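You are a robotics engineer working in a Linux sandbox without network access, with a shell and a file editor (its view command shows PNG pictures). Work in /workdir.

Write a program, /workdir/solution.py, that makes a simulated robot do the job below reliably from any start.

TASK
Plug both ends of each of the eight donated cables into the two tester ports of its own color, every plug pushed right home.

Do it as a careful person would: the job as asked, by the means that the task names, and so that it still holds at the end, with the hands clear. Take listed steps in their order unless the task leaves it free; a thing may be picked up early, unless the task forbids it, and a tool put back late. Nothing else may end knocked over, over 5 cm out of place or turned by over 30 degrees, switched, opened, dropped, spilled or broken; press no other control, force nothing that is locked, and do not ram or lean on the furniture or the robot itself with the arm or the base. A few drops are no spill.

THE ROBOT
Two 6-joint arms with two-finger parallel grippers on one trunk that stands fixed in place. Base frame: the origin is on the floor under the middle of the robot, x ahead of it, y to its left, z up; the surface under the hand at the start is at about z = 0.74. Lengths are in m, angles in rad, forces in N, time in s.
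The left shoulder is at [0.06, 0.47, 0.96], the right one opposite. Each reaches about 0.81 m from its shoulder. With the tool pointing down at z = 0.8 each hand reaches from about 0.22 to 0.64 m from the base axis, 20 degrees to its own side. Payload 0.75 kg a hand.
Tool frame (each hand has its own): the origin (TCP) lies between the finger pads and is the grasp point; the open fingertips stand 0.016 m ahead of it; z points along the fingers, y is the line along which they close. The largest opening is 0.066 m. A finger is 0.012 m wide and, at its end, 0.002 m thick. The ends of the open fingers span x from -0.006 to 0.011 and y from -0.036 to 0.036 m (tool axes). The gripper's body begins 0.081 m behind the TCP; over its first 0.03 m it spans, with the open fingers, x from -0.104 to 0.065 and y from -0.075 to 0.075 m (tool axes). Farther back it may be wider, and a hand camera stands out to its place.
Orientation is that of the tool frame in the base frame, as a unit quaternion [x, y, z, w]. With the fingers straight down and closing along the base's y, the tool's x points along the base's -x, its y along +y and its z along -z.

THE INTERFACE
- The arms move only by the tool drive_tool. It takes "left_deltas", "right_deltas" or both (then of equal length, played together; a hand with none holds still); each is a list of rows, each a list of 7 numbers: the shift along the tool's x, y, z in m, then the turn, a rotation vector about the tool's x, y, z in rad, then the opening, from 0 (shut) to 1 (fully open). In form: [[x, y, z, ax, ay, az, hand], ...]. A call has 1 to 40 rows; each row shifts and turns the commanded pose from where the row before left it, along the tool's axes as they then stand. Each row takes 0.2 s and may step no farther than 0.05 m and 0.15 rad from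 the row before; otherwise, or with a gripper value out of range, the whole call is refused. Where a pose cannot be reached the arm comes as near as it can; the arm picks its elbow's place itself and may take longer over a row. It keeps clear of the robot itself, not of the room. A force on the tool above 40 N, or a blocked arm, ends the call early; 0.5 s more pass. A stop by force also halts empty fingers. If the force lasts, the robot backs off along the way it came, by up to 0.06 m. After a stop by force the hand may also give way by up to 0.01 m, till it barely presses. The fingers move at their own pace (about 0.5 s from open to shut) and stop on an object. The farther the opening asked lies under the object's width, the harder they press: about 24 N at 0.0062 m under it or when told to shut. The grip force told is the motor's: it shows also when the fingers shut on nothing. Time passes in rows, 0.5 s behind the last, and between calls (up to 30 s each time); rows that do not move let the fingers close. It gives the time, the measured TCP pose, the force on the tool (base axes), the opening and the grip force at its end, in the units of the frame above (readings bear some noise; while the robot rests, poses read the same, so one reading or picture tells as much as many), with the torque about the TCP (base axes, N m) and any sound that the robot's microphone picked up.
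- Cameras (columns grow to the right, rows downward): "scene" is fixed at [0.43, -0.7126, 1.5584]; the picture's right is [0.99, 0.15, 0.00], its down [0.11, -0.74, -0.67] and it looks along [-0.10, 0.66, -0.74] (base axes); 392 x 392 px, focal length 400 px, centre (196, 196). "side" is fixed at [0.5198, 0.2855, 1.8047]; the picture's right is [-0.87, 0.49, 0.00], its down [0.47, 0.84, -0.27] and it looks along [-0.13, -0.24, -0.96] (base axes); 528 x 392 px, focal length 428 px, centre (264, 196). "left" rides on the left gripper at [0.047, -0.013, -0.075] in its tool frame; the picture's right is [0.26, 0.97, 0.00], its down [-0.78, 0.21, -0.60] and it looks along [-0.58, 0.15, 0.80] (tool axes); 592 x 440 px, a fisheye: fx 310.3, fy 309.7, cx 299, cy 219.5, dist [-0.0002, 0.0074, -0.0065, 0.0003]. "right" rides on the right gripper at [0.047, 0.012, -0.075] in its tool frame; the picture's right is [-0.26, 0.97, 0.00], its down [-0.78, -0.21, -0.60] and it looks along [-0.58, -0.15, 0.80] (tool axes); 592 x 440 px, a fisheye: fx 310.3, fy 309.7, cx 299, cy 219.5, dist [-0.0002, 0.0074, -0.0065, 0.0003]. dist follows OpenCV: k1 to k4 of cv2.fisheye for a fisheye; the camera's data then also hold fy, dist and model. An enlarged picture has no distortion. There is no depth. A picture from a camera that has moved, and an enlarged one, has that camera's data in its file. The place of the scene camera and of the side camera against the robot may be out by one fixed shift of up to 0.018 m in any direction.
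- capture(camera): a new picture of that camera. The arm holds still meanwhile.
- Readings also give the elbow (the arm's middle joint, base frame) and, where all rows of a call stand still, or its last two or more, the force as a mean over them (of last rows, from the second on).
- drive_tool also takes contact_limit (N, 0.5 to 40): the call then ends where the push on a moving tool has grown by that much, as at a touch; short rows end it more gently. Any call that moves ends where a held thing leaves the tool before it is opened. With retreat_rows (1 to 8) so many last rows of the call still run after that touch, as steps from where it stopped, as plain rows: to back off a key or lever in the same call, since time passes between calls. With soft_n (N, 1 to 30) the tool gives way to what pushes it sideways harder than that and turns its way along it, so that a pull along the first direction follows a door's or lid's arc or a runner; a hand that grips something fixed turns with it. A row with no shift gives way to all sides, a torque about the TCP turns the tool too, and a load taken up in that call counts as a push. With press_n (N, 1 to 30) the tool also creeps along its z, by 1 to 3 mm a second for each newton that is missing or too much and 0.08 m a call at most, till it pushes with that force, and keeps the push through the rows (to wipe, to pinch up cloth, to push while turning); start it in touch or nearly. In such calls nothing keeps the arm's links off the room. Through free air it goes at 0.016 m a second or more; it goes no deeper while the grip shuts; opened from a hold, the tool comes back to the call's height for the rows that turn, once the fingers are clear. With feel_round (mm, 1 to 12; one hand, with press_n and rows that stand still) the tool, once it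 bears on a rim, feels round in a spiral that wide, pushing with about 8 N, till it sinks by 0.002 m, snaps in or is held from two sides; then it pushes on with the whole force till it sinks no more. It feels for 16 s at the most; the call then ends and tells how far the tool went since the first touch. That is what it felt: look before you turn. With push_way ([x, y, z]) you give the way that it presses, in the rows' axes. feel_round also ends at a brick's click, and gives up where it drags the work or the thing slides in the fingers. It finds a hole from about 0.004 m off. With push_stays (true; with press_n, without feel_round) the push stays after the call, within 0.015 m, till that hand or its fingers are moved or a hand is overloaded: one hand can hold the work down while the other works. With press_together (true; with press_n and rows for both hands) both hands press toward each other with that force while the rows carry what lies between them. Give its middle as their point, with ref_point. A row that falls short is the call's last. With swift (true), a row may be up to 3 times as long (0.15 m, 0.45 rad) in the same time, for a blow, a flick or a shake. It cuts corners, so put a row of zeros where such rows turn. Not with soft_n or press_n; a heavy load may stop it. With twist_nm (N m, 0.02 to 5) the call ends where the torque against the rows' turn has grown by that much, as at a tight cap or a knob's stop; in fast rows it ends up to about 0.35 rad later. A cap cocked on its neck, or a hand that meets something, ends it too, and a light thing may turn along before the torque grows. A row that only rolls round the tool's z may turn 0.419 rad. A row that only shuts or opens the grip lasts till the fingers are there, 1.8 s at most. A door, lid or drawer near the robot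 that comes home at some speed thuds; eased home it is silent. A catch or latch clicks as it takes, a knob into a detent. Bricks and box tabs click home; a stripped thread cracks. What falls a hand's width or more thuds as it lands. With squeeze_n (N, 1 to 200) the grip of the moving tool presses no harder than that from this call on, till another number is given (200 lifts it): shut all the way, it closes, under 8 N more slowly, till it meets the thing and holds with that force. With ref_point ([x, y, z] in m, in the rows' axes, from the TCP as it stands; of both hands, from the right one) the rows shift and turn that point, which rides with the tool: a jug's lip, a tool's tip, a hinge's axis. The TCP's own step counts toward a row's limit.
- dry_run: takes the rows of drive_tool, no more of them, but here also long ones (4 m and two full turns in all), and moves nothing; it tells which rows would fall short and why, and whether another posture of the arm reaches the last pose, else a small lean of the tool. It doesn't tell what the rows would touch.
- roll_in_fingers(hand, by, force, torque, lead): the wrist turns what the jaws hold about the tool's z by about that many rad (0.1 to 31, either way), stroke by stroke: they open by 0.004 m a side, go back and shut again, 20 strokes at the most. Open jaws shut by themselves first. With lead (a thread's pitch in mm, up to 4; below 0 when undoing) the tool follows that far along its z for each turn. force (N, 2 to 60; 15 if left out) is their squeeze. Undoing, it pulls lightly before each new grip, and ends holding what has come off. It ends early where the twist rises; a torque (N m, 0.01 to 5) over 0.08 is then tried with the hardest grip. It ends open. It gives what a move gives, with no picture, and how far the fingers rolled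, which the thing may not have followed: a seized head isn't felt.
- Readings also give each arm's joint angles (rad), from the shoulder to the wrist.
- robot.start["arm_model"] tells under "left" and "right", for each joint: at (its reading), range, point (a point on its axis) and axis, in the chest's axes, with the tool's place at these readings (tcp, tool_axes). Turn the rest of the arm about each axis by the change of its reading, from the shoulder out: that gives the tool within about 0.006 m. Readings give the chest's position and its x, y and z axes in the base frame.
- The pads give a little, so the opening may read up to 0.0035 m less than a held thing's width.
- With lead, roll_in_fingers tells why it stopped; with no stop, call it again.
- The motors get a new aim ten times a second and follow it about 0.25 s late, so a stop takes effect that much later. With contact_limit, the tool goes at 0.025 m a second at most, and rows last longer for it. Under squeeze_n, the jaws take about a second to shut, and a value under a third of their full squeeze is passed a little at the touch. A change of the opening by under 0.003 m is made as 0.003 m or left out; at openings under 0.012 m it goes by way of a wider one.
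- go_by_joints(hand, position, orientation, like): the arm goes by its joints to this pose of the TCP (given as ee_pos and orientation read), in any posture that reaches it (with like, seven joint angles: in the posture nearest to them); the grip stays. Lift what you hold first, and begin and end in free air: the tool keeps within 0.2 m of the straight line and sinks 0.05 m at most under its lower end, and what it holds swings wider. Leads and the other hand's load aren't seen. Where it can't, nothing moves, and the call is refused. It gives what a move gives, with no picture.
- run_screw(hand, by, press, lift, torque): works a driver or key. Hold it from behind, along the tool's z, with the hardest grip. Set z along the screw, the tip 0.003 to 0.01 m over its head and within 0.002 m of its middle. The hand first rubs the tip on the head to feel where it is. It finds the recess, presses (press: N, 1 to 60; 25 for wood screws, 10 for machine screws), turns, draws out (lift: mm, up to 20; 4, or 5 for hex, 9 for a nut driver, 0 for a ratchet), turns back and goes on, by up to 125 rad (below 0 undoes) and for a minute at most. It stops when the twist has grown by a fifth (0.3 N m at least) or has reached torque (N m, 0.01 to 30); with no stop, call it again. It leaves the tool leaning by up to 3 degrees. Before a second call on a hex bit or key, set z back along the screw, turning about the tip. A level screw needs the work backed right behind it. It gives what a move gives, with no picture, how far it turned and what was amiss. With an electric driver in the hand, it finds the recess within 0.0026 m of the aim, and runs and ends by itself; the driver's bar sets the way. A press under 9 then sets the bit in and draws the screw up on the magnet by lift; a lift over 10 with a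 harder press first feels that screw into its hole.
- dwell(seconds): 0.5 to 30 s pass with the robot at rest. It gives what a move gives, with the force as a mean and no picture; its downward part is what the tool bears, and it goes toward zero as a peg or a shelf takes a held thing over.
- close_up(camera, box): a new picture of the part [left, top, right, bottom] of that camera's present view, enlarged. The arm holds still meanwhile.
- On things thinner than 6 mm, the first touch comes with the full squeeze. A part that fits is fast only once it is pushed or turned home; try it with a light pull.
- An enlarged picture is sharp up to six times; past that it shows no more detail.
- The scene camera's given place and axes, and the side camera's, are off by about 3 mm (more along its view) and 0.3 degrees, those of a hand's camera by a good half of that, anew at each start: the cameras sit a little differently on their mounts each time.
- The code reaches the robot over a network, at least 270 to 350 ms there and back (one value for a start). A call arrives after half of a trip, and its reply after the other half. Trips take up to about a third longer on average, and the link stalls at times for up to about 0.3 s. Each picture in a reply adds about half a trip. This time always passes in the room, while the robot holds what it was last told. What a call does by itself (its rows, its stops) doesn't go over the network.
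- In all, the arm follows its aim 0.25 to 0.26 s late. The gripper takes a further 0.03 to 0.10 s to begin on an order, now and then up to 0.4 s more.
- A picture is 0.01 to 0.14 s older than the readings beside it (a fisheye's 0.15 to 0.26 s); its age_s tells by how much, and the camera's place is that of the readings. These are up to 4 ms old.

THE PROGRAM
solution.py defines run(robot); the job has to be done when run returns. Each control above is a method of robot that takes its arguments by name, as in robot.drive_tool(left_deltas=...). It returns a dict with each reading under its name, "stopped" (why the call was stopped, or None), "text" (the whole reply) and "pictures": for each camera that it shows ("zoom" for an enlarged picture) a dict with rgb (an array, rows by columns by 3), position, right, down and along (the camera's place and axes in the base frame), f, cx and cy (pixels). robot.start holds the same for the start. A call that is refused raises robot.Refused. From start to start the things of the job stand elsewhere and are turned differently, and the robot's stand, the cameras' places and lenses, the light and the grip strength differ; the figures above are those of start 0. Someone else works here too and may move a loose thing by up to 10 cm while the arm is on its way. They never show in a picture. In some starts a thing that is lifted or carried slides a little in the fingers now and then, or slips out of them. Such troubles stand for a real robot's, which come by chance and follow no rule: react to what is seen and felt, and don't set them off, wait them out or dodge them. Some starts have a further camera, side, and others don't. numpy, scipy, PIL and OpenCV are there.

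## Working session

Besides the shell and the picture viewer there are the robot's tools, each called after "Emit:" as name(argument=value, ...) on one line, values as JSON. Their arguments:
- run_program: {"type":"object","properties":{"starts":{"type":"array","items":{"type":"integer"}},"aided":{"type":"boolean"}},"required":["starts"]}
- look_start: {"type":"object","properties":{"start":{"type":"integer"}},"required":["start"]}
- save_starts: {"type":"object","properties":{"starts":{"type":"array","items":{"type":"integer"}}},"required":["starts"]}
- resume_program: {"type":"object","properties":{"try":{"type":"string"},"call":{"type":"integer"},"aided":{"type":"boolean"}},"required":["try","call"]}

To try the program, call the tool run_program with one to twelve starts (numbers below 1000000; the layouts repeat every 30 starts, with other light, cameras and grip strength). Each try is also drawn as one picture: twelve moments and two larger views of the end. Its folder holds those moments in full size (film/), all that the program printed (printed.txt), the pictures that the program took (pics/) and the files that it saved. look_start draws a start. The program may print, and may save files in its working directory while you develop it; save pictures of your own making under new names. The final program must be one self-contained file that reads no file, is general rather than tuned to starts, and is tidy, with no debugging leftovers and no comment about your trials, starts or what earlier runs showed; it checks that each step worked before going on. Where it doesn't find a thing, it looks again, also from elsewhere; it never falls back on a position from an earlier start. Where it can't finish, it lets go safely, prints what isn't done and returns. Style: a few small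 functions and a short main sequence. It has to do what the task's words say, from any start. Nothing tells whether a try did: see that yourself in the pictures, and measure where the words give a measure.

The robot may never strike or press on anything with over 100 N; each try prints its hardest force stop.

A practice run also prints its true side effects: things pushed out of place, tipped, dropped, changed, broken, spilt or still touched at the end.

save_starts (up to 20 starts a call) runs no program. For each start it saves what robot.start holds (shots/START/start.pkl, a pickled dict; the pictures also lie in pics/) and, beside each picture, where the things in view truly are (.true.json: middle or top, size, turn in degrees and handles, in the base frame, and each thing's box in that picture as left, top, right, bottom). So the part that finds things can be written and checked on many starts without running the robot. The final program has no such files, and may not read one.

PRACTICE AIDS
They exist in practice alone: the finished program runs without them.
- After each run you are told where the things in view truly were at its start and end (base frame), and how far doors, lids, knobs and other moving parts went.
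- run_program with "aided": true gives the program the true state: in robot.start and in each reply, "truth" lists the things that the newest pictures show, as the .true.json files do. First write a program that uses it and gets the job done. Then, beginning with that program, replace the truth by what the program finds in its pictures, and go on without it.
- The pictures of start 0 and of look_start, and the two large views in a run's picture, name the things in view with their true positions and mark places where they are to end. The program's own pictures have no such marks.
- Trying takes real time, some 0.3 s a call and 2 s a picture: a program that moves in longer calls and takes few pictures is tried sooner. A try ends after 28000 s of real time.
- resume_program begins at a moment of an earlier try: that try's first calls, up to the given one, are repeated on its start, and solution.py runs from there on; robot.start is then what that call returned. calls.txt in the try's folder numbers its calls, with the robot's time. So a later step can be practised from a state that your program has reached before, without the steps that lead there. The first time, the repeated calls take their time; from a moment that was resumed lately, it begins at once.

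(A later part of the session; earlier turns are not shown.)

```bash
cd /workdir && ls -la . src tools && wc -l src/*.py && cat tools/build.sh && cat src/a_base.py src/b_tester.py
```

```text
.:
total 100
drwxr-xr-x 10 agent agent  4096 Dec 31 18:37 .
drwxr-xr-x 22 root  root   4096 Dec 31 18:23 ..
drwxr-xr-x  2 agent agent  4096 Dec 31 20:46 __pycache__
-rw-r--r--  1 agent agent 56948 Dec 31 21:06 core.py
drwxr-xr-x  2 agent agent  4096 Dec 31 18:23 pics
drwxr-xr-x 24 agent agent  4096 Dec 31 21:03 runs
drwxr-xr-x 32 agent agent  4096 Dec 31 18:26 shots
-rw-r--r--  1 agent agent  1070 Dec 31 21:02 solution.py
drwxr-xr-x  2 agent agent  4096 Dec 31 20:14 src
drwxr-xr-x  3 agent agent  4096 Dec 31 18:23 start0
drwxr-xr-x  3 agent agent  4096 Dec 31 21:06 tools
drwxr-xr-x  2 agent agent  4096 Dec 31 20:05 v

src:
total 84
drwxr-xr-x  2 agent agent 4096 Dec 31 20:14 .
drwxr-xr-x 10 agent agent 4096 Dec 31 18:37 ..
-rw-r--r--  1 agent agent 6372 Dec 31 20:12 a_base.py
-rw-r--r--  1 agent agent 6345 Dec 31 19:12 b_tester.py
-rw-r--r--  1 agent agent 4472 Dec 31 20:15 c_kin.py
-rw-r--r--  1 agent agent 5737 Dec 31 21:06 c_plug.py
-rw-r--r--  1 agent agent 3576 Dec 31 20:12 c_spot.py
-rw-r--r--  1 agent agent 8354 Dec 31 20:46 d_hand.py
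-rw-r--r--  1 agent agent 2903 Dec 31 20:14 e_plan.py
-rw-r--r--  1 agent agent 7498 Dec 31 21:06 f_act.py
-rw-r--r--  1 agent agent 9342 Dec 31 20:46 g_job.py
-rw-r--r--  1 agent agent 2349 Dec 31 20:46 y_dev.py

tools:
total 92
drwxr-xr-x  3 agent agent 4096 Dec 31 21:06 .
drwxr-xr-x 10 agent agent 4096 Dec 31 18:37 ..
drwxr-xr-x  2 agent agent 4096 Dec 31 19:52 __pycache__
-rwxr-xr-x  1 agent agent   54 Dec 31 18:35 build.sh
-rw-r--r--  1 agent agent 1446 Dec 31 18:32 cam0.py
-rw-r--r--  1 agent agent 1543 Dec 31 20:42 dev.py
-rw-r--r--  1 agent agent 7431 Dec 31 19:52 exp.py
-rw-r--r--  1 agent agent 2135 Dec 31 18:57 fitkin.py
-rw-r--r--  1 agent agent  591 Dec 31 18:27 mont.py
-rw-r--r--  1 agent agent  981 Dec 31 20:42 pics.py
-rw-r--r--  1 agent agent  961 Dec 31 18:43 plot.py
-rw-r--r--  1 agent agent 1155 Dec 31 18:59 t_cal.py
-rw-r--r--  1 agent agent 1950 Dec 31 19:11 t_dims.py
-rw-r--r--  1 agent agent 1754 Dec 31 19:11 t_dims2.py
-rw-r--r--  1 agent agent  670 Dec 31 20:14 t_dry.py
-rw-r--r--  1 agent agent 1576 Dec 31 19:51 t_hand.py
-rw-r--r--  1 agent agent 1520 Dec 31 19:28 t_layout.py
-rw-r--r--  1 agent agent  820 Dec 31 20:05 t_over.py
-rw-r--r--  1 agent agent  782 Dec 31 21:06 t_port.py
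-rw-r--r--  1 agent agent  873 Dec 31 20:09 t_reach.py
-rw-r--r--  1 agent agent  916 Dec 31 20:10 t_spot.py
-rw-r--r--  1 agent agent  581 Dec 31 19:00 t_top.py
  155 src/a_base.py
  126 src/b_tester.py
   87 src/c_kin.py
  107 src/c_plug.py
   64 src/c_spot.py
  177 src/d_hand.py
   74 src/e_plan.py
  141 src/f_act.py
  186 src/g_job.py
   77 src/y_dev.py
 1194 total
#!/bin/bash
cd /workdir; cat src/[a-y]_*.py > core.py
"""Plug both ends of eight cables into the tester ports of their own colour.

All work is done in the tester's frame: origin on the table under the middle of the port face,
x into the tester, y to the left, z up. Each hand camera finds its own pose from the printed face,
which corrects the arm's readings.
"""
from collections import namedtuple

import cv2
import numpy as np
from scipy import ndimage
from scipy.spatial.transform import Rotation

COLOURS = ("red", "blue", "yellow", "green", "orange", "white", "purple", "pink")
HUES = (1, 222, 46, 133, 21, None, 267, 333)
WHITE, PINK, DARK, GREY = 5, 7, 8, 9

TABLE_Z = 0.74
FACE_HALF_LENGTH, FACE_BOTTOM, FACE_TOP = 0.378, 0.0012, 0.1088
PANEL_PITCH, PORT_OFFSET, PORT_Z = 0.09, 0.0225, 0.0515
PANEL_HALF, BEZEL_HALF = (0.0421, 0.01826), (0.0127, 0.0096)


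# ---------------------------------------------------------------- geometry

def pose(position=(0, 0, 0), rotation=np.eye(3)):
    out = np.eye(4)
    out[:3, :3], out[:3, 3] = rotation, position
    return out


def turn(axis, angle):
    return Rotation.from_euler(axis, angle).as_matrix()


def twist(six):
    return pose(six[:3], Rotation.from_rotvec(six[3:6]).as_matrix())


def untwist(matrix):
    return np.r_[matrix[:3, 3], Rotation.from_matrix(matrix[:3, :3]).as_rotvec()]


def inverse(matrix):
    return pose(-matrix[:3, 3] @ matrix[:3, :3], matrix[:3, :3].T)


def carry(matrix, points):
    return np.asarray(points) @ matrix[:3, :3].T + matrix[:3, 3]


def unit(vectors):
    return vectors / np.maximum(np.linalg.norm(vectors, axis=-1, keepdims=True), 1e-12)


def panel_y(colour):
    return (3.5 - colour) * PANEL_PITCH


def slopes(function, x):
    at = function(x)
    return at, np.transpose([(function(x + 1e-6 * e) - at) / 1e-6 for e in np.eye(len(x))])


def robust_fit(residuals, prior, scale, x, rounds=5):
    """Gauss-Newton from x with a Cauchy loss and a prior covariance about zero; gives the result and its covariance."""
    stiffness = np.linalg.inv(prior)
    for _ in range(rounds):
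        r, jac = slopes(residuals, x)
        weight = 1 / (scale ** 2 + r ** 2)
        normal = jac.T @ (jac * weight[:, None]) + stiffness
        x = x - np.linalg.solve(normal, jac.T @ (weight * r) + stiffness @ x)
    return x, np.linalg.inv(normal)


def spread(*sigmas):
    return np.diag(np.hstack(sigmas) ** 2)


# ---------------------------------------------------------------- pictures

class View:
    """A colour-balanced picture with its lens and its pose."""

    def __init__(self, picture, gains=None):
        axes = np.array([picture["right"], picture["down"], picture["along"]], float).T
        self.read = pose(picture["position"], Rotation.from_matrix(axes).as_matrix())
        self.pose = self.read
        self.focal = np.array([picture["f"], picture.get("fy", picture["f"])], float)
        self.centre = np.array([picture["cx"], picture["cy"]]) - 0.5
        self.dist = np.array(picture["dist"]) if picture.get("model") == "fisheye" else None
        raw = np.asarray(picture["rgb"], np.float32) / 255
        self.gains = grey_gains(raw) if gains is None else gains
        self.rgb = np.minimum(raw * self.gains, np.float32(self.gains.min()))
        self.size = np.array(raw.shape[1::-1])

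    def bend(self, angle):
        return 1 + sum(k * angle ** (2 * i + 2) for i, k in enumerate(self.dist))

    def project(self, points, at=None):
        at = self.pose if at is None else at
        d = (np.asarray(points) - at[:3, 3]) @ at[:3, :3]
        if self.dist is None:
            return d[..., :2] / np.maximum(d[..., 2:], 1e-4) * self.focal + self.centre
        radius = np.maximum(np.hypot(d[..., 0], d[..., 1]), 1e-9)
        angle = np.minimum(np.arctan2(radius, d[..., 2]), 1.5)
        return d[..., :2] * (angle * self.bend(angle) / radius)[..., None] * self.focal + self.centre

    def hit(self, pixels, height):
        """Where the rays through these pixels meet the level plane at this height."""
        flat = (np.asarray(pixels, float) - self.centre) / self.focal
        if self.dist is not None:
            radius = np.maximum(np.linalg.norm(flat, axis=-1, keepdims=True), 1e-9)
            flat = flat * np.tan(radius / self.bend(radius)) / radius
        rays = np.concatenate([flat, np.ones_like(flat[..., :1])], -1) @ self.pose[:3, :3].T
        return self.pose[:3, 3] + rays * (height - self.pose[2, 3]) / rays[..., 2:]

    def inside(self, pixels, margin=2):
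        return np.all((pixels >= margin) & (pixels <= self.size - 1 - margin), axis=-1)

    def sample(self, pixels, image=None, how=cv2.INTER_LINEAR):
        pixels = np.asarray(pixels, np.float32)
        return cv2.remap(self.rgb if image is None else image, pixels[..., 0], pixels[..., 1], how)


def grey_gains(rgb):
    top, low = rgb.max(2), rgb.min(2)
    grey = rgb[(low > 0.7 * top) & (top > 0.3) & (top < 0.93)]
    if len(grey) < 500:
        return np.ones(3, np.float32)
    tint = np.median(grey / grey.mean(1, keepdims=True), axis=0)
    return (1 / tint).astype(np.float32)


def classify(rgb):
    """Gives each pixel a cable colour, DARK or GREY. White is left to the caller: it depends on the surroundings."""
    hue, saturation, value = np.moveaxis(cv2.cvtColor(np.ascontiguousarray(rgb), cv2.COLOR_RGB2HSV), -1, 0)
    labels = np.where(value < 0.3, DARK, GREY).astype(np.uint8)
    vivid = saturation * value > 0.09
    for colour, (below, above, least) in {0: (12, 9, 0.45), 1: (20, 17, 0.35), 2: (11, 18, 0.42), 3: (25, 22, 0.3),
                                          4: (10, 12, 0.52), 6: (20, 22, 0.3), 7: (25, 14, 0.17)}.items():
        off = (hue - HUES[colour] + 180) % 360 - 180
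        labels[vivid & (off > -below) & (off < above) & (saturation > least)] = colour
    return labels


def find_steps(signal, width):
    """Strength and sub-sample place of each falling step along the rows of signal."""
    kernel = np.r_[np.ones(width), 0, -np.ones(width)] / width
    drop = ndimage.correlate1d(signal, kernel, axis=1, mode="nearest")
    before, after = np.roll(drop, 1, 1), np.roll(drop, -1, 1)
    peak = (drop >= before) & (drop > after)
    peak[:, :width + 1] = peak[:, -width - 1:] = False
    shift = 0.5 * (before - after) / np.minimum(before + after - 2 * drop, -1e-6)
    return np.where(peak, drop, 0), np.arange(signal.shape[1]) + np.clip(shift, -0.5, 0.5)


# ---------------------------------------------------------------- the tester

def face_edges():
    """Points on the face's printed edges, their bright-to-dark directions and the colour of the bright side."""
    rows = []

    def rectangle(y, half, sign, colour, corner):
        for side in (-1, 1):
            rows.extend((y + t, PORT_Z + side * half[1], 0, side * sign, colour)
                        for t in np.arange(corner - half[0], half[0] - corner + 1e-4, 0.0035))
            rows.extend((y + side * half[0], PORT_Z + t, side * sign, 0, colour)
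                        for t in np.arange(corner - half[1], half[1] - corner + 1e-4, 0.0025))

    for colour in range(8):
        rectangle(panel_y(colour), PANEL_HALF, 1, colour, 0.0057)
        for side in (-1, 1):
            rectangle(panel_y(colour) + side * PORT_OFFSET, BEZEL_HALF, -1, colour, 0.0039)
    for y in np.arange(-0.37, 0.371, 0.005):
        rows += [(y, FACE_BOTTOM, 0, 1, GREY), (y, FACE_TOP, 0, -1, GREY)]
    rows = np.array(rows)
    flat = np.zeros((len(rows), 1))
    colours = np.where(rows[:, 4] == WHITE, GREY, rows[:, 4]).astype(int)
    return np.hstack([flat, rows[:, :2]]), np.hstack([flat, rows[:, 2:4]]), colours


FACE_POINTS, FACE_NORMALS, FACE_COLOURS = face_edges()


def match_face(view, reach):
    """Looks up to reach pixels either side of each model edge for the real one."""
    pixels = view.project(FACE_POINTS)
    along = view.project(FACE_POINTS + 1e-4 * np.cross(FACE_NORMALS, (1, 0, 0))) - pixels
    across = view.project(FACE_POINTS + 1e-4 * FACE_NORMALS) - pixels
    normals = unit(along[:, ::-1] * (1, -1))
    scale = np.sum(normals * across, axis=1) * 10
    normals *= np.sign(scale)[:, None]
    index = np.flatnonzero(view.inside(pixels, 4) & (abs(scale) > 0.3))
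    if not len(index):
        return index, np.zeros((0, 2)), np.zeros((0, 2))
    offsets = np.arange(-reach - 4, reach + 4.1, 0.5)
    profile = view.sample(pixels[index, None] + normals[index, None] * offsets[:, None])
    value = profile.max(2)
    strength, place = find_steps(value, 3)
    bright, dark = np.roll(value, 5, 1), np.roll(value, -5, 1)
    labels = np.roll(classify(profile), 5, 1)
    strength *= (labels == FACE_COLOURS[index, None]) & (bright > 1.4 * dark) & (dark > 0.02)
    strength *= abs(offsets) <= reach
    best = np.argmax(np.minimum(strength, 0.1) * (1 - 0.3 * abs(offsets) / reach) + 0.02 * strength, axis=1)
    rows = np.arange(len(index))
    found = strength[rows, best] > 0.03
    index, shift = index[found], offsets[0] + 0.5 * place[rows, best][found]
    return index, pixels[index] + normals[index] * shift[:, None], normals[index]


def snap_face(view, reach):
    """Turns the view by up to reach pixels so that the panels' colours lie inside their model edges."""
    panel = abs(FACE_POINTS[:, 2] - PORT_Z) < 0.03
    bright = view.project((FACE_POINTS - 0.0025 * FACE_NORMALS)[panel])
    dark = view.project((FACE_POINTS + 0.0025 * FACE_NORMALS)[panel])
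    seen = view.inside(bright, -reach) & (np.linalg.norm(bright - dark, axis=1) > 1.5)
    labels = np.pad(classify(view.rgb), 3 * reach + 200, constant_values=DARK)
    shifts = np.stack(np.meshgrid(*[np.arange(-reach, reach + 1, 2)] * 2), -1).reshape(-1, 2)

    def shows(pixels):
        at = np.clip(np.rint(pixels[seen]), -2 * reach - 190, view.size + 2 * reach + 190).astype(int)
        at = at[None] + shifts[:, None] + 3 * reach + 200
        return labels[at[..., 1], at[..., 0]] == FACE_COLOURS[panel][seen]

    score = (shows(bright) & ~shows(dark)) @ np.where(FACE_COLOURS[panel][seen] == GREY, 0.4, 1)
    du, dv = shifts[np.argmax(score * (1 - 0.2 * np.linalg.norm(shifts, axis=1) / reach))] / view.focal
    view.pose = view.pose @ twist([0, 0, 0, dv, -du, 0])


def track_face(view, expected, prior, reaches):
    """Fits the view's pose to the face, as a step from the expected pose.

    Gives the step, its covariance, and how many coloured edge points agree with it.
    """
    step, doubt, agree = untwist(inverse(expected) @ view.pose), prior, 0
    for reach in reaches:
        index, pixels, normals = match_face(view, reach)
        if len(index) < 12:
            return step, prior, 0

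        def residuals(x):
            return np.sum((view.project(FACE_POINTS[index], expected @ twist(x)) - pixels) * normals, axis=1)

        step, doubt = robust_fit(residuals, prior, max(0.25 * reach, 0.7), step)
        view.pose = expected @ twist(step)
        agree = np.sum((abs(residuals(step)) < 0.8) & (FACE_COLOURS[index] != GREY))
    return step, doubt, agree


def search_tester(view):
    """Candidate poses of the tester in the base frame, best first, from the colours of its panels and top strips."""
    points, colours = [], []
    for colour in (c for c in range(8) if c != WHITE):
        y = panel_y(colour)
        points += [(0, y + dy, PORT_Z + dz) for dy, dz in ((0, 0), (-0.03, 0.014), (0.03, -0.014))]
        points += [(0.016, y + dy, FACE_TOP) for dy in (-0.03, 0, 0.03)]
        colours += [colour] * 6
    labels = classify(view.rgb)
    maps = np.array([cv2.GaussianBlur((labels == c).astype(np.float32), (0, 0), 2.5) for c in range(8)])
    maps = np.minimum(maps, 0.5)
    shifts = np.stack(np.meshgrid(np.arange(0.36, 0.76, 0.007), np.arange(-0.3, 0.3, 0.01),
                                  TABLE_Z + np.array([-0.02, 0, 0.02])), -1).reshape(-1, 3)
    found = []
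    for yaw in np.radians(np.arange(-24, 25, 3)):
        pixels = view.project((np.array(points) @ turn("z", yaw).T)[None] + shifts[:, None])
        column, row = np.moveaxis(np.clip(np.rint(pixels), 0, view.size - 1).astype(int), -1, 0)
        score = (maps[colours, row, column] * view.inside(pixels)).sum(1)
        found.append((score.max(), pose(shifts[score.argmax()], turn("z", yaw))))
    return [where for _, where in sorted(found, key=lambda item: -item[0])[:4]]


def locate_tester(view):
    """Sets the view's pose with no prior knowledge; gives the number of edge points that agree."""
    results = []
    for where in search_tester(view):
        view.pose = inverse(where) @ view.read
        agree = track_face(view, view.pose, spread([0.02] * 3, [0.05] * 3), (8, 6, 4, 3, 2, 2))[2]
        results.append((agree, view.pose))
    agree, view.pose = max(results, key=lambda item: item[0])
    return agree
```

```bash
cd /workdir && cat src/c_kin.py src/c_plug.py
```

```text
# ---------------------------------------------------------------- kinematics

class Chain:
    """The six moving joints of an arm, in the base frame."""

    def __init__(self, start, side):
        model = start["arm_model"][side]
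        self.used = [i for i, axis in enumerate(model["axis"]) if np.any(axis)]
        chest = pose(start["chest position"], np.array(start["chest axes"]).T)
        self.home, self.limits = np.array(model["at"])[self.used], np.array(model["range"])[self.used]
        self.axes = unit(np.array(model["axis"])[self.used] @ chest[:3, :3].T)
        self.points = carry(chest, np.array(model["point"])[self.used])
        self.tool = chest @ pose(model["tcp"], Rotation.from_matrix(np.array(model["tool_axes"]).T).as_matrix())

    def forward(self, angles):
        """The tool's pose and its Jacobian (shift, then turn, in base axes)."""
        moved, axes, points = np.eye(4), [], []
        turns = Rotation.from_rotvec(self.axes * (angles - self.home)[:, None]).as_matrix()
        for axis, point, rotation in zip(self.axes, self.points, turns):
            axes.append(moved[:3, :3] @ axis)
            points.append(carry(moved, point))
            moved = moved @ pose(point - rotation @ point, rotation)
        tool = moved @ self.tool
        return tool, np.vstack([np.cross(axes, tool[:3, 3] - points).T, np.transpose(axes)])

    def solve(self, target, angles):
        """Joint angles near the given ones for a tool pose, and how far they miss it."""
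        for _ in range(25):
            tool, jac = self.forward(angles)
            error = np.r_[target[:3, 3] - tool[:3, 3], Rotation.from_matrix(target[:3, :3] @ tool[:3, :3].T).as_rotvec()]
            miss = np.linalg.norm(error * (1, 1, 1, 0.2, 0.2, 0.2))
            if miss < 2e-6:
                break
            step = np.linalg.solve(jac.T @ jac + 1e-5 * np.eye(6), jac.T @ error)
            angles = np.clip(angles + step * min(1, 0.4 / max(abs(step).max(), 1e-9)), *self.limits.T)
        return angles, miss


class Calibration:
    """Learns, from every picture of the tester, how an arm's readings are off.

    The errors are the base's place in the tester's frame, an offset of each joint and the camera's seat.
    """

    def __init__(self, chain, view):
        self.chain, self.base = chain, view.pose @ inverse(view.read)
        self.errors = np.zeros(18)
        self.doubt = spread([0.04] * 3, [0.1] * 3, [0.015, 0.015, 0.015, 0.06, 0.04, 0.04], [0.0017] * 3, [0.003] * 3)

    def origin(self):
        return self.base @ twist(self.errors[:6])

    def tool(self, angles, errors=None):
        """Where the tool truly stands, in the tester's frame, at these joint readings."""
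        errors = self.errors if errors is None else errors
        return self.base @ twist(errors[:6]) @ self.chain.forward(angles + errors[6:12])[0]

    def angles(self, tool, near):
        """The joint readings that put the tool there, and how far they miss it."""
        angles, miss = self.chain.solve(inverse(self.origin()) @ tool, near + self.errors[6:12])
        return angles - self.errors[6:12], miss

    def camera(self, view, angles, errors=None):
        errors = self.errors if errors is None else errors
        return self.tool(angles, errors) @ twist(errors[12:]) @ inverse(self.chain.forward(angles)[0]) @ view.read

    def learn(self, view, angles):
        """Sets the view's pose, from the tester's face if it shows; tells whether it did."""
        self.doubt[6:12, 6:12] += spread([0.0002] * 6)
        view.pose = expected = self.camera(view, angles)
        _, jac = slopes(lambda x: untwist(inverse(expected) @ self.camera(view, angles, x)), self.errors)
        prior = jac @ self.doubt @ jac.T + spread([0.0004] * 3, [0.0015] * 3)
        for search in (np.trace(prior[:3, :3]) > 0.003 ** 2, True):
            view.pose = expected
            if search:
                snap_face(view, 50)
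            step, doubt, agree = track_face(view, expected, prior, (10, 6, 4, 3, 2, 2) if search else (5, 3, 2))
            self.last = (agree, step, step @ np.linalg.solve(prior, step))
            if agree >= 25 and step @ np.linalg.solve(prior, step) < 60:
                gain = self.doubt @ jac.T @ np.linalg.inv(prior)
                self.errors = self.errors + gain @ step
                self.doubt = self.doubt - gain @ (prior - doubt) @ gain.T
                return True
        view.pose = expected
        return False


# ---------------------------------------------------------------- plugs

Kind = namedtuple("Kind", "name round width height tip")
USB_A = Kind("USB-A", False, 0.017, 0.0109, 0.009)
USB_C = Kind("USB-C", False, 0.014, 0.0102, 0.006)
NETWORK = Kind("network", False, 0.015, 0.0138, 0.013)
VIDEO = Kind("video", False, 0.021, 0.0118, 0.009)
SMALL_JACK = Kind("small jack", True, 0.0122, 0.0122, 0.014)
LARGE_JACK = Kind("large jack", True, 0.0147, 0.0147, 0.030)
BARREL = Kind("barrel", True, 0.0128, 0.0128, 0.010)
PORT_KINDS = ((USB_A, USB_C), (NETWORK,) * 2, (SMALL_JACK,) * 2, (VIDEO,) * 2,
              (LARGE_JACK,) * 2, (USB_C,) * 2, (BARREL,) * 2, (USB_A, BARREL))
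HALF_BODY, SLEEVE_LENGTH, CORNER = 0.014, 0.012, 0.0019


def ring(x, radius, count=32):
    angles = np.arange(count) * 2 * np.pi / count
    return np.c_[np.full(count, x), radius * np.cos(angles), radius * np.sin(angles)]


def body_points(kind):
    """Points whose hull is the plug's body; the origin is its middle, x points to the tip."""
    core = np.array([HALF_BODY, kind.width / 2, kind.height / 2]) - CORNER
    if kind.round:
        front = [ring(core[0] + CORNER * np.sin(a), core[1] + CORNER * np.cos(a)) for a in np.linspace(0, np.pi / 2, 4)]
        return np.vstack(front + [ring(-0.0123, kind.width / 2), ring(-HALF_BODY, core[1])])
    eighth = unit(np.array([(i, j, 4 - i - j) for i in range(5) for j in range(5 - i)], float))
    signs = np.array([(i, j, k) for i in (-1, 1) for j in (-1, 1) for k in (-1, 1)])
    return ((core + CORNER * eighth)[None] * signs[:, None]).reshape(-1, 3)


SLEEVE = np.vstack([ring(-HALF_BODY, 0.0044, 12), ring(-HALF_BODY - SLEEVE_LENGTH, 0.0028, 12)])


def outline(view, kind, where, count=120):
    """Evenly spaced points of the body's silhouette: in the plug's frame, in the picture, and their outward normals."""
    points = body_points(kind)
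    pixels = view.project(carry(where, points))
    hull = cv2.convexHull(pixels.astype(np.float32), returnPoints=False)[:, 0]
    hull = np.r_[hull, hull[0]]
    sides = np.diff(pixels[hull], axis=0)
    run = np.r_[0, np.cumsum(np.linalg.norm(sides, axis=1))]
    at = (np.arange(count) + 0.5) * run[-1] / count
    points = np.transpose([np.interp(at, run, axis) for axis in points[hull].T])
    normals = unit(sides[np.searchsorted(run, at) - 1][:, ::-1] * (1, -1))
    pixels = view.project(carry(where, points))
    normals *= np.sign(np.sum(normals * (pixels - pixels.mean(0)), axis=1))[:, None]
    sleeve = cv2.convexHull(view.project(carry(where, SLEEVE)).astype(np.float32))
    free = np.array([cv2.pointPolygonTest(sleeve, (float(u), float(v)), True) < -0.008 * run[-1] for u, v in pixels])
    keep = free & view.inside(pixels, 3)
    return points[keep], pixels[keep], normals[keep]


def colour_signal(rgb, colour):
    """How strongly each pixel shows the given cable colour."""
    if colour == WHITE:
        return 2 * rgb.min(-1) - rgb.max(-1)
    pure = cv2.cvtColor(np.float32([[[HUES[colour], 1, 1]]]), cv2.COLOR_HSV2RGB)[0, 0]
    axis = unit(pure - pure.mean())
    chroma = rgb - rgb.mean(-1, keepdims=True)
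    along = chroma @ axis
    return along - 2 * np.maximum(abs(chroma @ np.cross(axis, unit(np.ones(3)))) - 0.15 * along, 0)


def match_outline(view, colour, kind, where, reach, part):
    """Finds the body's real edge within reach (m) of each silhouette point of that part: all, ends or rear."""
    points, pixels, normals = outline(view, kind, where)
    if part != "all":
        across = unit(view.project(carry(where, points + (0, 1e-4, 0))) - pixels)
        clear = (points[:, 0] < -0.009) | (abs(np.sum(across * normals, axis=1)) < 0.5 if part == "ends" else points[:, 0] < -0.004)
        points, pixels, normals = points[clear], pixels[clear], normals[clear]
    if not len(points):
        return points, pixels, normals
    per_metre = view.focal[0] / np.linalg.norm(where[:3, 3] - view.pose[:3, 3])
    pace = max(0.5, per_metre * reach / 25)
    reach, width = max(reach * per_metre, 2), int(np.clip(2.5 / pace, 2, 4))
    offsets = np.arange(-reach - (width + 2) * pace, reach + (width + 2.5) * pace, pace)
    signal = colour_signal(view.sample(pixels[:, None] + normals[:, None] * offsets[:, None]), colour)
    strength, place = find_steps(ndimage.gaussian_filter1d(signal, 0.7 / pace, axis=1), width)
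    level = np.percentile(signal[:, 0], 70)
    if colour == WHITE:
        strength *= np.roll(signal, width, 1) > 0.6 * level
    else:
        strength *= np.roll(signal, -2 * width, 1) < 0.6 * np.roll(signal, 2 * width, 1)
    best, rows = np.argmax(strength * (1 - 0.4 * abs(offsets) / reach), axis=1), np.arange(len(points))
    found = strength[rows, best] > max(0.025, (0.05 if colour == WHITE else 0.15) * level)
    shift = offsets[0] + pace * place[rows, best]
    return points[found], (pixels + normals * shift[:, None])[found], normals[found]


def fit_plug(view, colour, kind, where, slack, reaches, part="all"):
    """Moves a plug's pose, within slack (its own axes), onto its silhouette; gives the pose and the share that agrees."""
    step, share = np.zeros(6), 0.0
    per_metre = view.focal[0] / np.linalg.norm(where[:3, 3] - view.pose[:3, 3])
    for reach in reaches:
        points, pixels, normals = match_outline(view, colour, kind, where @ twist(step), reach, part)
        if len(points) < 12:
            return where, 0.0

        def residuals(x):
            return np.sum((view.project(carry(where @ twist(x), points)) - pixels) * normals, axis=1)

        step, _ = robust_fit(residuals, spread(slack), max(0.2 * reach * per_metre, 0.7), step)
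        share = np.sum(abs(residuals(step)) < max(0.0003 * per_metre, 0.8)) / 120
    return where @ twist(step), share
```

```bash
cd /workdir && cat src/c_spot.py src/d_hand.py
```

```text
# ---------------------------------------------------------------- the table from above

class TableMap:
    """What a view shows on the table, as colour labels on a millimetre grid; rows run along x, columns along y."""

    ORIGIN, SHAPE = np.array([-0.42, -0.56]), (460, 1120)

    def __init__(self, view):
        x, y = np.indices(self.SHAPE) * 0.001 + self.ORIGIN[:, None, None]
        pixels = view.project(np.dstack([x, y, np.full(self.SHAPE, 0.006)]))
        rgb = view.sample(pixels)
        self.labels = classify(rgb)
        self.seen = view.inside(pixels) & ((x < -0.006) | (abs(y) > FACE_HALF_LENGTH + 0.01))
        light = cv2.GaussianBlur(rgb.min(2), (0, 0), 0.7)
        plain = ndimage.binary_erosion((self.labels == GREY) & self.seen, iterations=2)
        unshaded = cv2.morphologyEx(np.where(plain, light, 1), cv2.MORPH_CLOSE, np.ones((9, 9)))
        table = cv2.morphologyEx(unshaded, cv2.MORPH_OPEN, np.ones((41, 41)))
        self.labels[(self.labels == GREY) & (light > 1.13 * table + 0.01)] = WHITE
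        chroma = np.ptp(rgb, axis=2)
        self.labels[(self.labels == PINK) & (chroma < 0.5 * cv2.dilate(chroma, np.ones((5, 5))))] = GREY
        self.labels[~self.seen] = DARK
        self.things = self.labels < DARK

    def cells(self, points):
        return np.clip(np.rint((points[..., :2] - self.ORIGIN) * 1000), 0, np.array(self.SHAPE) - 1).astype(int)

    def read(self, grid, points):
        return grid[tuple(np.moveaxis(self.cells(points), -1, 0))]


def patch(x_range, y_range, mirror=False):
    points = np.mgrid[x_range[0]:x_range[1] + 0.1:2, y_range[0]:y_range[1] + 0.1:2].reshape(2, -1).T / 1000
    return np.vstack([points, points * (1, -1)]) if mirror else points


def spot_plugs(table, colour):
    """Rough poses of this colour's plugs, each with its score, best first."""
    gaps = ndimage.label(table.labels != colour)[0]
    mine = ((gaps == 0) | (np.bincount(gaps.ravel()) < 400)[gaps]).astype(np.float32)
    bulk = cv2.GaussianBlur(mine, (0, 0), 4)
    evidence = cv2.GaussianBlur(np.maximum(mine, 0.4 * (table.labels != GREY), dtype=np.float32), (0, 0), 0.8)
    half = 500 * max(kind.width for kind in PORT_KINDS[colour])
    core = 500 * min(kind.width for kind in PORT_KINDS[colour]) // 1 - 1
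    parts = ((patch((-11, 11), (-core, core)), 1), (patch((-11, 11), (half + 2, half + 4), True), -0.5),
             (patch((-24, -16), (-1, 1)), 0.3), (patch((-26, -19), (6, 8), True), -0.3),
             (patch((16, 20), (-4, 4)), -0.4))
    points = np.vstack([part for part, _ in parts])
    weights = np.hstack([np.full(len(part), weight / len(part)) for part, weight in parts])
    yaws, shifts = np.radians(np.arange(-180, 180, 7.5)), np.mgrid[-9:10:1.5, -9:10:1.5].reshape(2, -1).T / 1000
    turned = np.array([points @ turn("z", yaw)[:2, :2].T for yaw in yaws])
    peaks = np.argwhere((bulk > 0.5) & (bulk == cv2.dilate(bulk, np.ones((11, 11)))))
    lumpy = bulk - cv2.GaussianBlur(mine, (0, 0), 14)
    found = []
    for peak in peaks[np.argsort(-lumpy[tuple(peaks.T)])][:10] * 0.001 + table.ORIGIN:
        score = table.read(evidence, peak + shifts[:, None, None] + turned) @ weights
        shift, yaw = np.unravel_index(score.argmax(), score.shape)
        found.append((score.max(), pose([*(peak + shifts[shift]), 0.006], turn("z", yaws[yaw]))))
    kept = []
    for score, where in sorted(found, key=lambda item: -item[0]):
        if score > 0.75 and all(np.linalg.norm(where[:2, 3] - other[:2, 3]) > 0.012 for _, other in kept):
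            kept.append((score, where))
    return kept


# ---------------------------------------------------------------- the arms

FULL_OPENING, TRAVEL_Z = 0.066, 0.1
FINGERS_DOWN = np.diag([-1.0, 1.0, -1.0])
FORWARD, UP = np.array([1.0, 0, 0]), np.array([0, 0, 1.0])
READY = np.array([0.3, 0.2, 1.4, 0, 1.2, 0.3])
STIFFNESS = np.array([80, 230, 220, 60, 60, 20.0])
FRICTION = np.array([0.005, 0.013, 0.009, 0.004, 0.004, 0.004])
SAG = np.array([0, -0.006, 0, 0, 0, 0])
RUN_UP = np.array([0.016, 0.044, 0.028, 0.016, 0.016, 0.016])
PAD = np.array([0.003, 0, 0.0135])
FINGER_TIPS = np.array([(0.001, 0, 0.0175), (0.008, 0, 0.0175)])
HAND_POINTS = np.array([(x, y, -0.081) for x in np.linspace(-0.104, 0.065, 18) for y in (-0.075, 0, 0.075)]
                       + [(0.001 - 0.027 * t, y * (0.016 + 0.019 * t), 0.0175 - 0.072 * t)
                          for t in np.linspace(0.15, 1, 9) for y in (-1, 1)])


class Setback(Exception):
    """A step didn't work out; the hand lets go and the job goes on from a fresh look."""


def tool_pose(position, yaw=0.0, tilt=0.0):
    """The fingers point down, leaning forward by tilt, with the camera behind them."""
    return pose(position, turn("z", yaw) @ turn("y", -tilt) @ FINGERS_DOWN)


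def shifted(where, shift):
    return pose(shift) @ where


def at_height(where, height):
    return shifted(where, UP * (height - where[2, 3]))


def is_clear(tool):
    """Whether the hand keeps off the tester and the table."""
    x, y, z = carry(tool, HAND_POINTS).T
    return z.min() > 0.006 and not np.any((x > -0.003) & (z < FACE_TOP + 0.003) & (abs(y) < FACE_HALF_LENGTH + 0.01))


def is_upright(angles):
    """Whether the wrist is bent its usual way, in which the arm also keeps clear of its own stand."""
    return angles[4] > 0.18 and abs(angles[3]) < (1.1 if angles[2] > 2.2 else 1.7)


class Hand:
    """One arm and its camera. Poses are in the tester's frame, but for read and aim, which are the robot's own."""

    def __init__(self, robot, side):
        self.robot, self.side, self.chain = robot, side, Chain(robot.start, side)
        self.sign = 1 if side == "left" else -1
        self.snapped = self.parked = False
        self.take(robot.start)
        self.aim, self.opening = self.read, FULL_OPENING
        self.view, self.seen_from = View(robot.start["pictures"][side]), self.angles
        locate_tester(self.view)
        self.calibration = Calibration(self.chain, self.view)
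        self.calibration.learn(self.view, self.angles)

    def take(self, reply):
        self.reply = reply
        self.read = pose(reply[self.side + "_ee_pos"], Rotation.from_quat(reply[self.side + "_orientation"]).as_matrix())
        self.angles = self.chain.solve(self.read, np.array(reply[self.side + "_joint angles"])[self.chain.used])[0]
        self.width, self.force = reply[self.side + "_width"], np.array(reply[self.side + "_force"])
        self.snapped |= any(line.startswith("heard") and "snap" in line for line in reply["text"].splitlines())

    @property
    def pose(self):
        return self.calibration.tool(self.angles)

    def angles_for(self, target, near=None):
        return self.calibration.angles(target, self.angles if near is None else near)[0]

    def effort(self, tool):
        """How hard a pose is to work in: chiefly the joints' friction as a force at the tool."""
        if not is_clear(tool):
            return np.inf
        angles, miss = self.calibration.angles(tool, READY)
        if miss > 1e-4 or not is_upright(angles) or angles[2] > 2.8 or abs(angles[5]) > 2.9:
            return np.inf
        levers = np.linalg.norm(np.linalg.pinv(self.chain.forward(angles)[1])[:, :3], axis=1)
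        return levers @ (STIFFNESS * FRICTION) + 30 * max(0, 0.45 - angles[4])

    def drive(self, steps, **options):
        """Gives the reason if the move was stopped."""
        self.parked = False
        for first in range(0, len(steps), 40):
            rows = [[float(v) for v in (*step, self.opening / FULL_OPENING)] for step in steps[first:first + 40]]
            self.take(self.robot.drive_tool(**{self.side + "_deltas": rows}, **options))
            for row in rows:
                self.aim = self.aim @ twist(row)
            if self.reply["stopped"]:
                self.aim = self.read
                break
        return self.reply["stopped"]

    def command(self, *postures, stride=0.025, rest=1, **options):
        """Sends the tool along straight lines through the poses of these joint angles."""
        now, steps = self.aim, []
        for angles in postures:
            target = self.chain.forward(angles)[0]
            shift, spin = target[:3, 3] - now[:3, 3], untwist(inverse(now) @ target)[3:]
            count = int(max(np.linalg.norm(shift) / stride, np.linalg.norm(spin) / 0.1)) + 1
            for i in range(count):
                axes = now[:3, :3] @ Rotation.from_rotvec(spin * i / count).as_matrix()
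                steps.append(np.r_[shift @ axes, spin] / count)
            now = target
        return self.drive(steps + [np.zeros(6)] * rest, **options)

    def follow(self, *postures, **options):
        if self.command(*postures, **options):
            raise Setback(self.reply["stopped"])

    def move(self, *targets, **options):
        """Goes through these poses to within some millimetres, leading each joint by its usual friction."""
        last, postures = self.angles, []
        for target in targets:
            angles = self.angles_for(target, last)
            postures.append(angles + SAG + FRICTION * np.clip((angles - last) / 0.004, -1, 1))
            last = angles
        self.follow(*postures, **options)
        if self.misses(targets[-1]) > 0.02:
            raise Setback("the arm fell short")

    def straighten(self, target):
        """Goes to target by the joints, into the usual posture."""
        angles = self.angles_for(target, READY)
        tool, like = self.chain.forward(angles)[0], np.zeros(7)
        like[self.chain.used] = angles
        self.take(self.robot.go_by_joints(hand=self.side, position=tool[:3, 3].tolist(), like=like.tolist(),
                                          orientation=Rotation.from_matrix(tool[:3, :3]).as_quat().tolist()))
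        self.aim = tool

    def travel(self, target):
        """Goes to target over everything that lies or hangs in front of the tester."""
        self.move(*(at_height(end, TRAVEL_Z) for end in (self.pose, target) if end[2, 3] < TRAVEL_Z - 0.02), target)

    def misses(self, target):
        return np.linalg.norm(untwist(inverse(target) @ self.pose) * (1, 1, 1, 0.04, 0.04, 0.04))

    def arrive(self, target, way, tolerance, tries=4):
        """Comes to target along way, again and again, till the joints' friction is made up for.

        Gives the joint lead that does so and the run-up that makes it repeat.
        """
        goal = self.angles_for(target)
        signs = np.sign(self.angles_for(shifted(target, 0.003 * way), goal) - goal)
        lead, run_up = SAG + FRICTION * signs, RUN_UP * signs
        for _ in range(tries):
            self.follow(goal + lead - run_up, goal + lead, stride=0.01, soft_n=30)
            lead = lead + goal - self.angles
            print("   arrive", np.round(1000 * (self.pose[:3, 3] - target[:3, 3]), 1), np.round(1000 * (self.angles - goal), 1), signs)  #DEV
            if self.misses(target) < tolerance:
                break
        return lead, run_up

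    def grip(self, opening):
        self.opening = opening
        self.drive([np.zeros(6)] * 3)

    def look(self):
        self.view, self.seen_from = View(self.robot.capture(camera=self.side)["pictures"][self.side]), self.angles
        self.calibration.learn(self.view, self.angles)
        return self.view

    def look_at(self, point, half):
        """An enlarged picture of what lies within half (m) of the point."""
        view = self.view
        camera = self.pose @ inverse(self.calibration.tool(self.seen_from)) @ view.pose
        size = min(half * view.focal[0] / np.linalg.norm(point - camera[:3, 3]), 200)
        centre = np.clip(view.project(point, camera), size, view.size - size)
        box = [int(v) for v in np.r_[centre - size, centre + size]]
        zoom = View(self.robot.close_up(camera=self.side, box=box)["pictures"]["zoom"], view.gains)
        zoom.pose = self.calibration.camera(zoom, self.angles)
        return zoom
```

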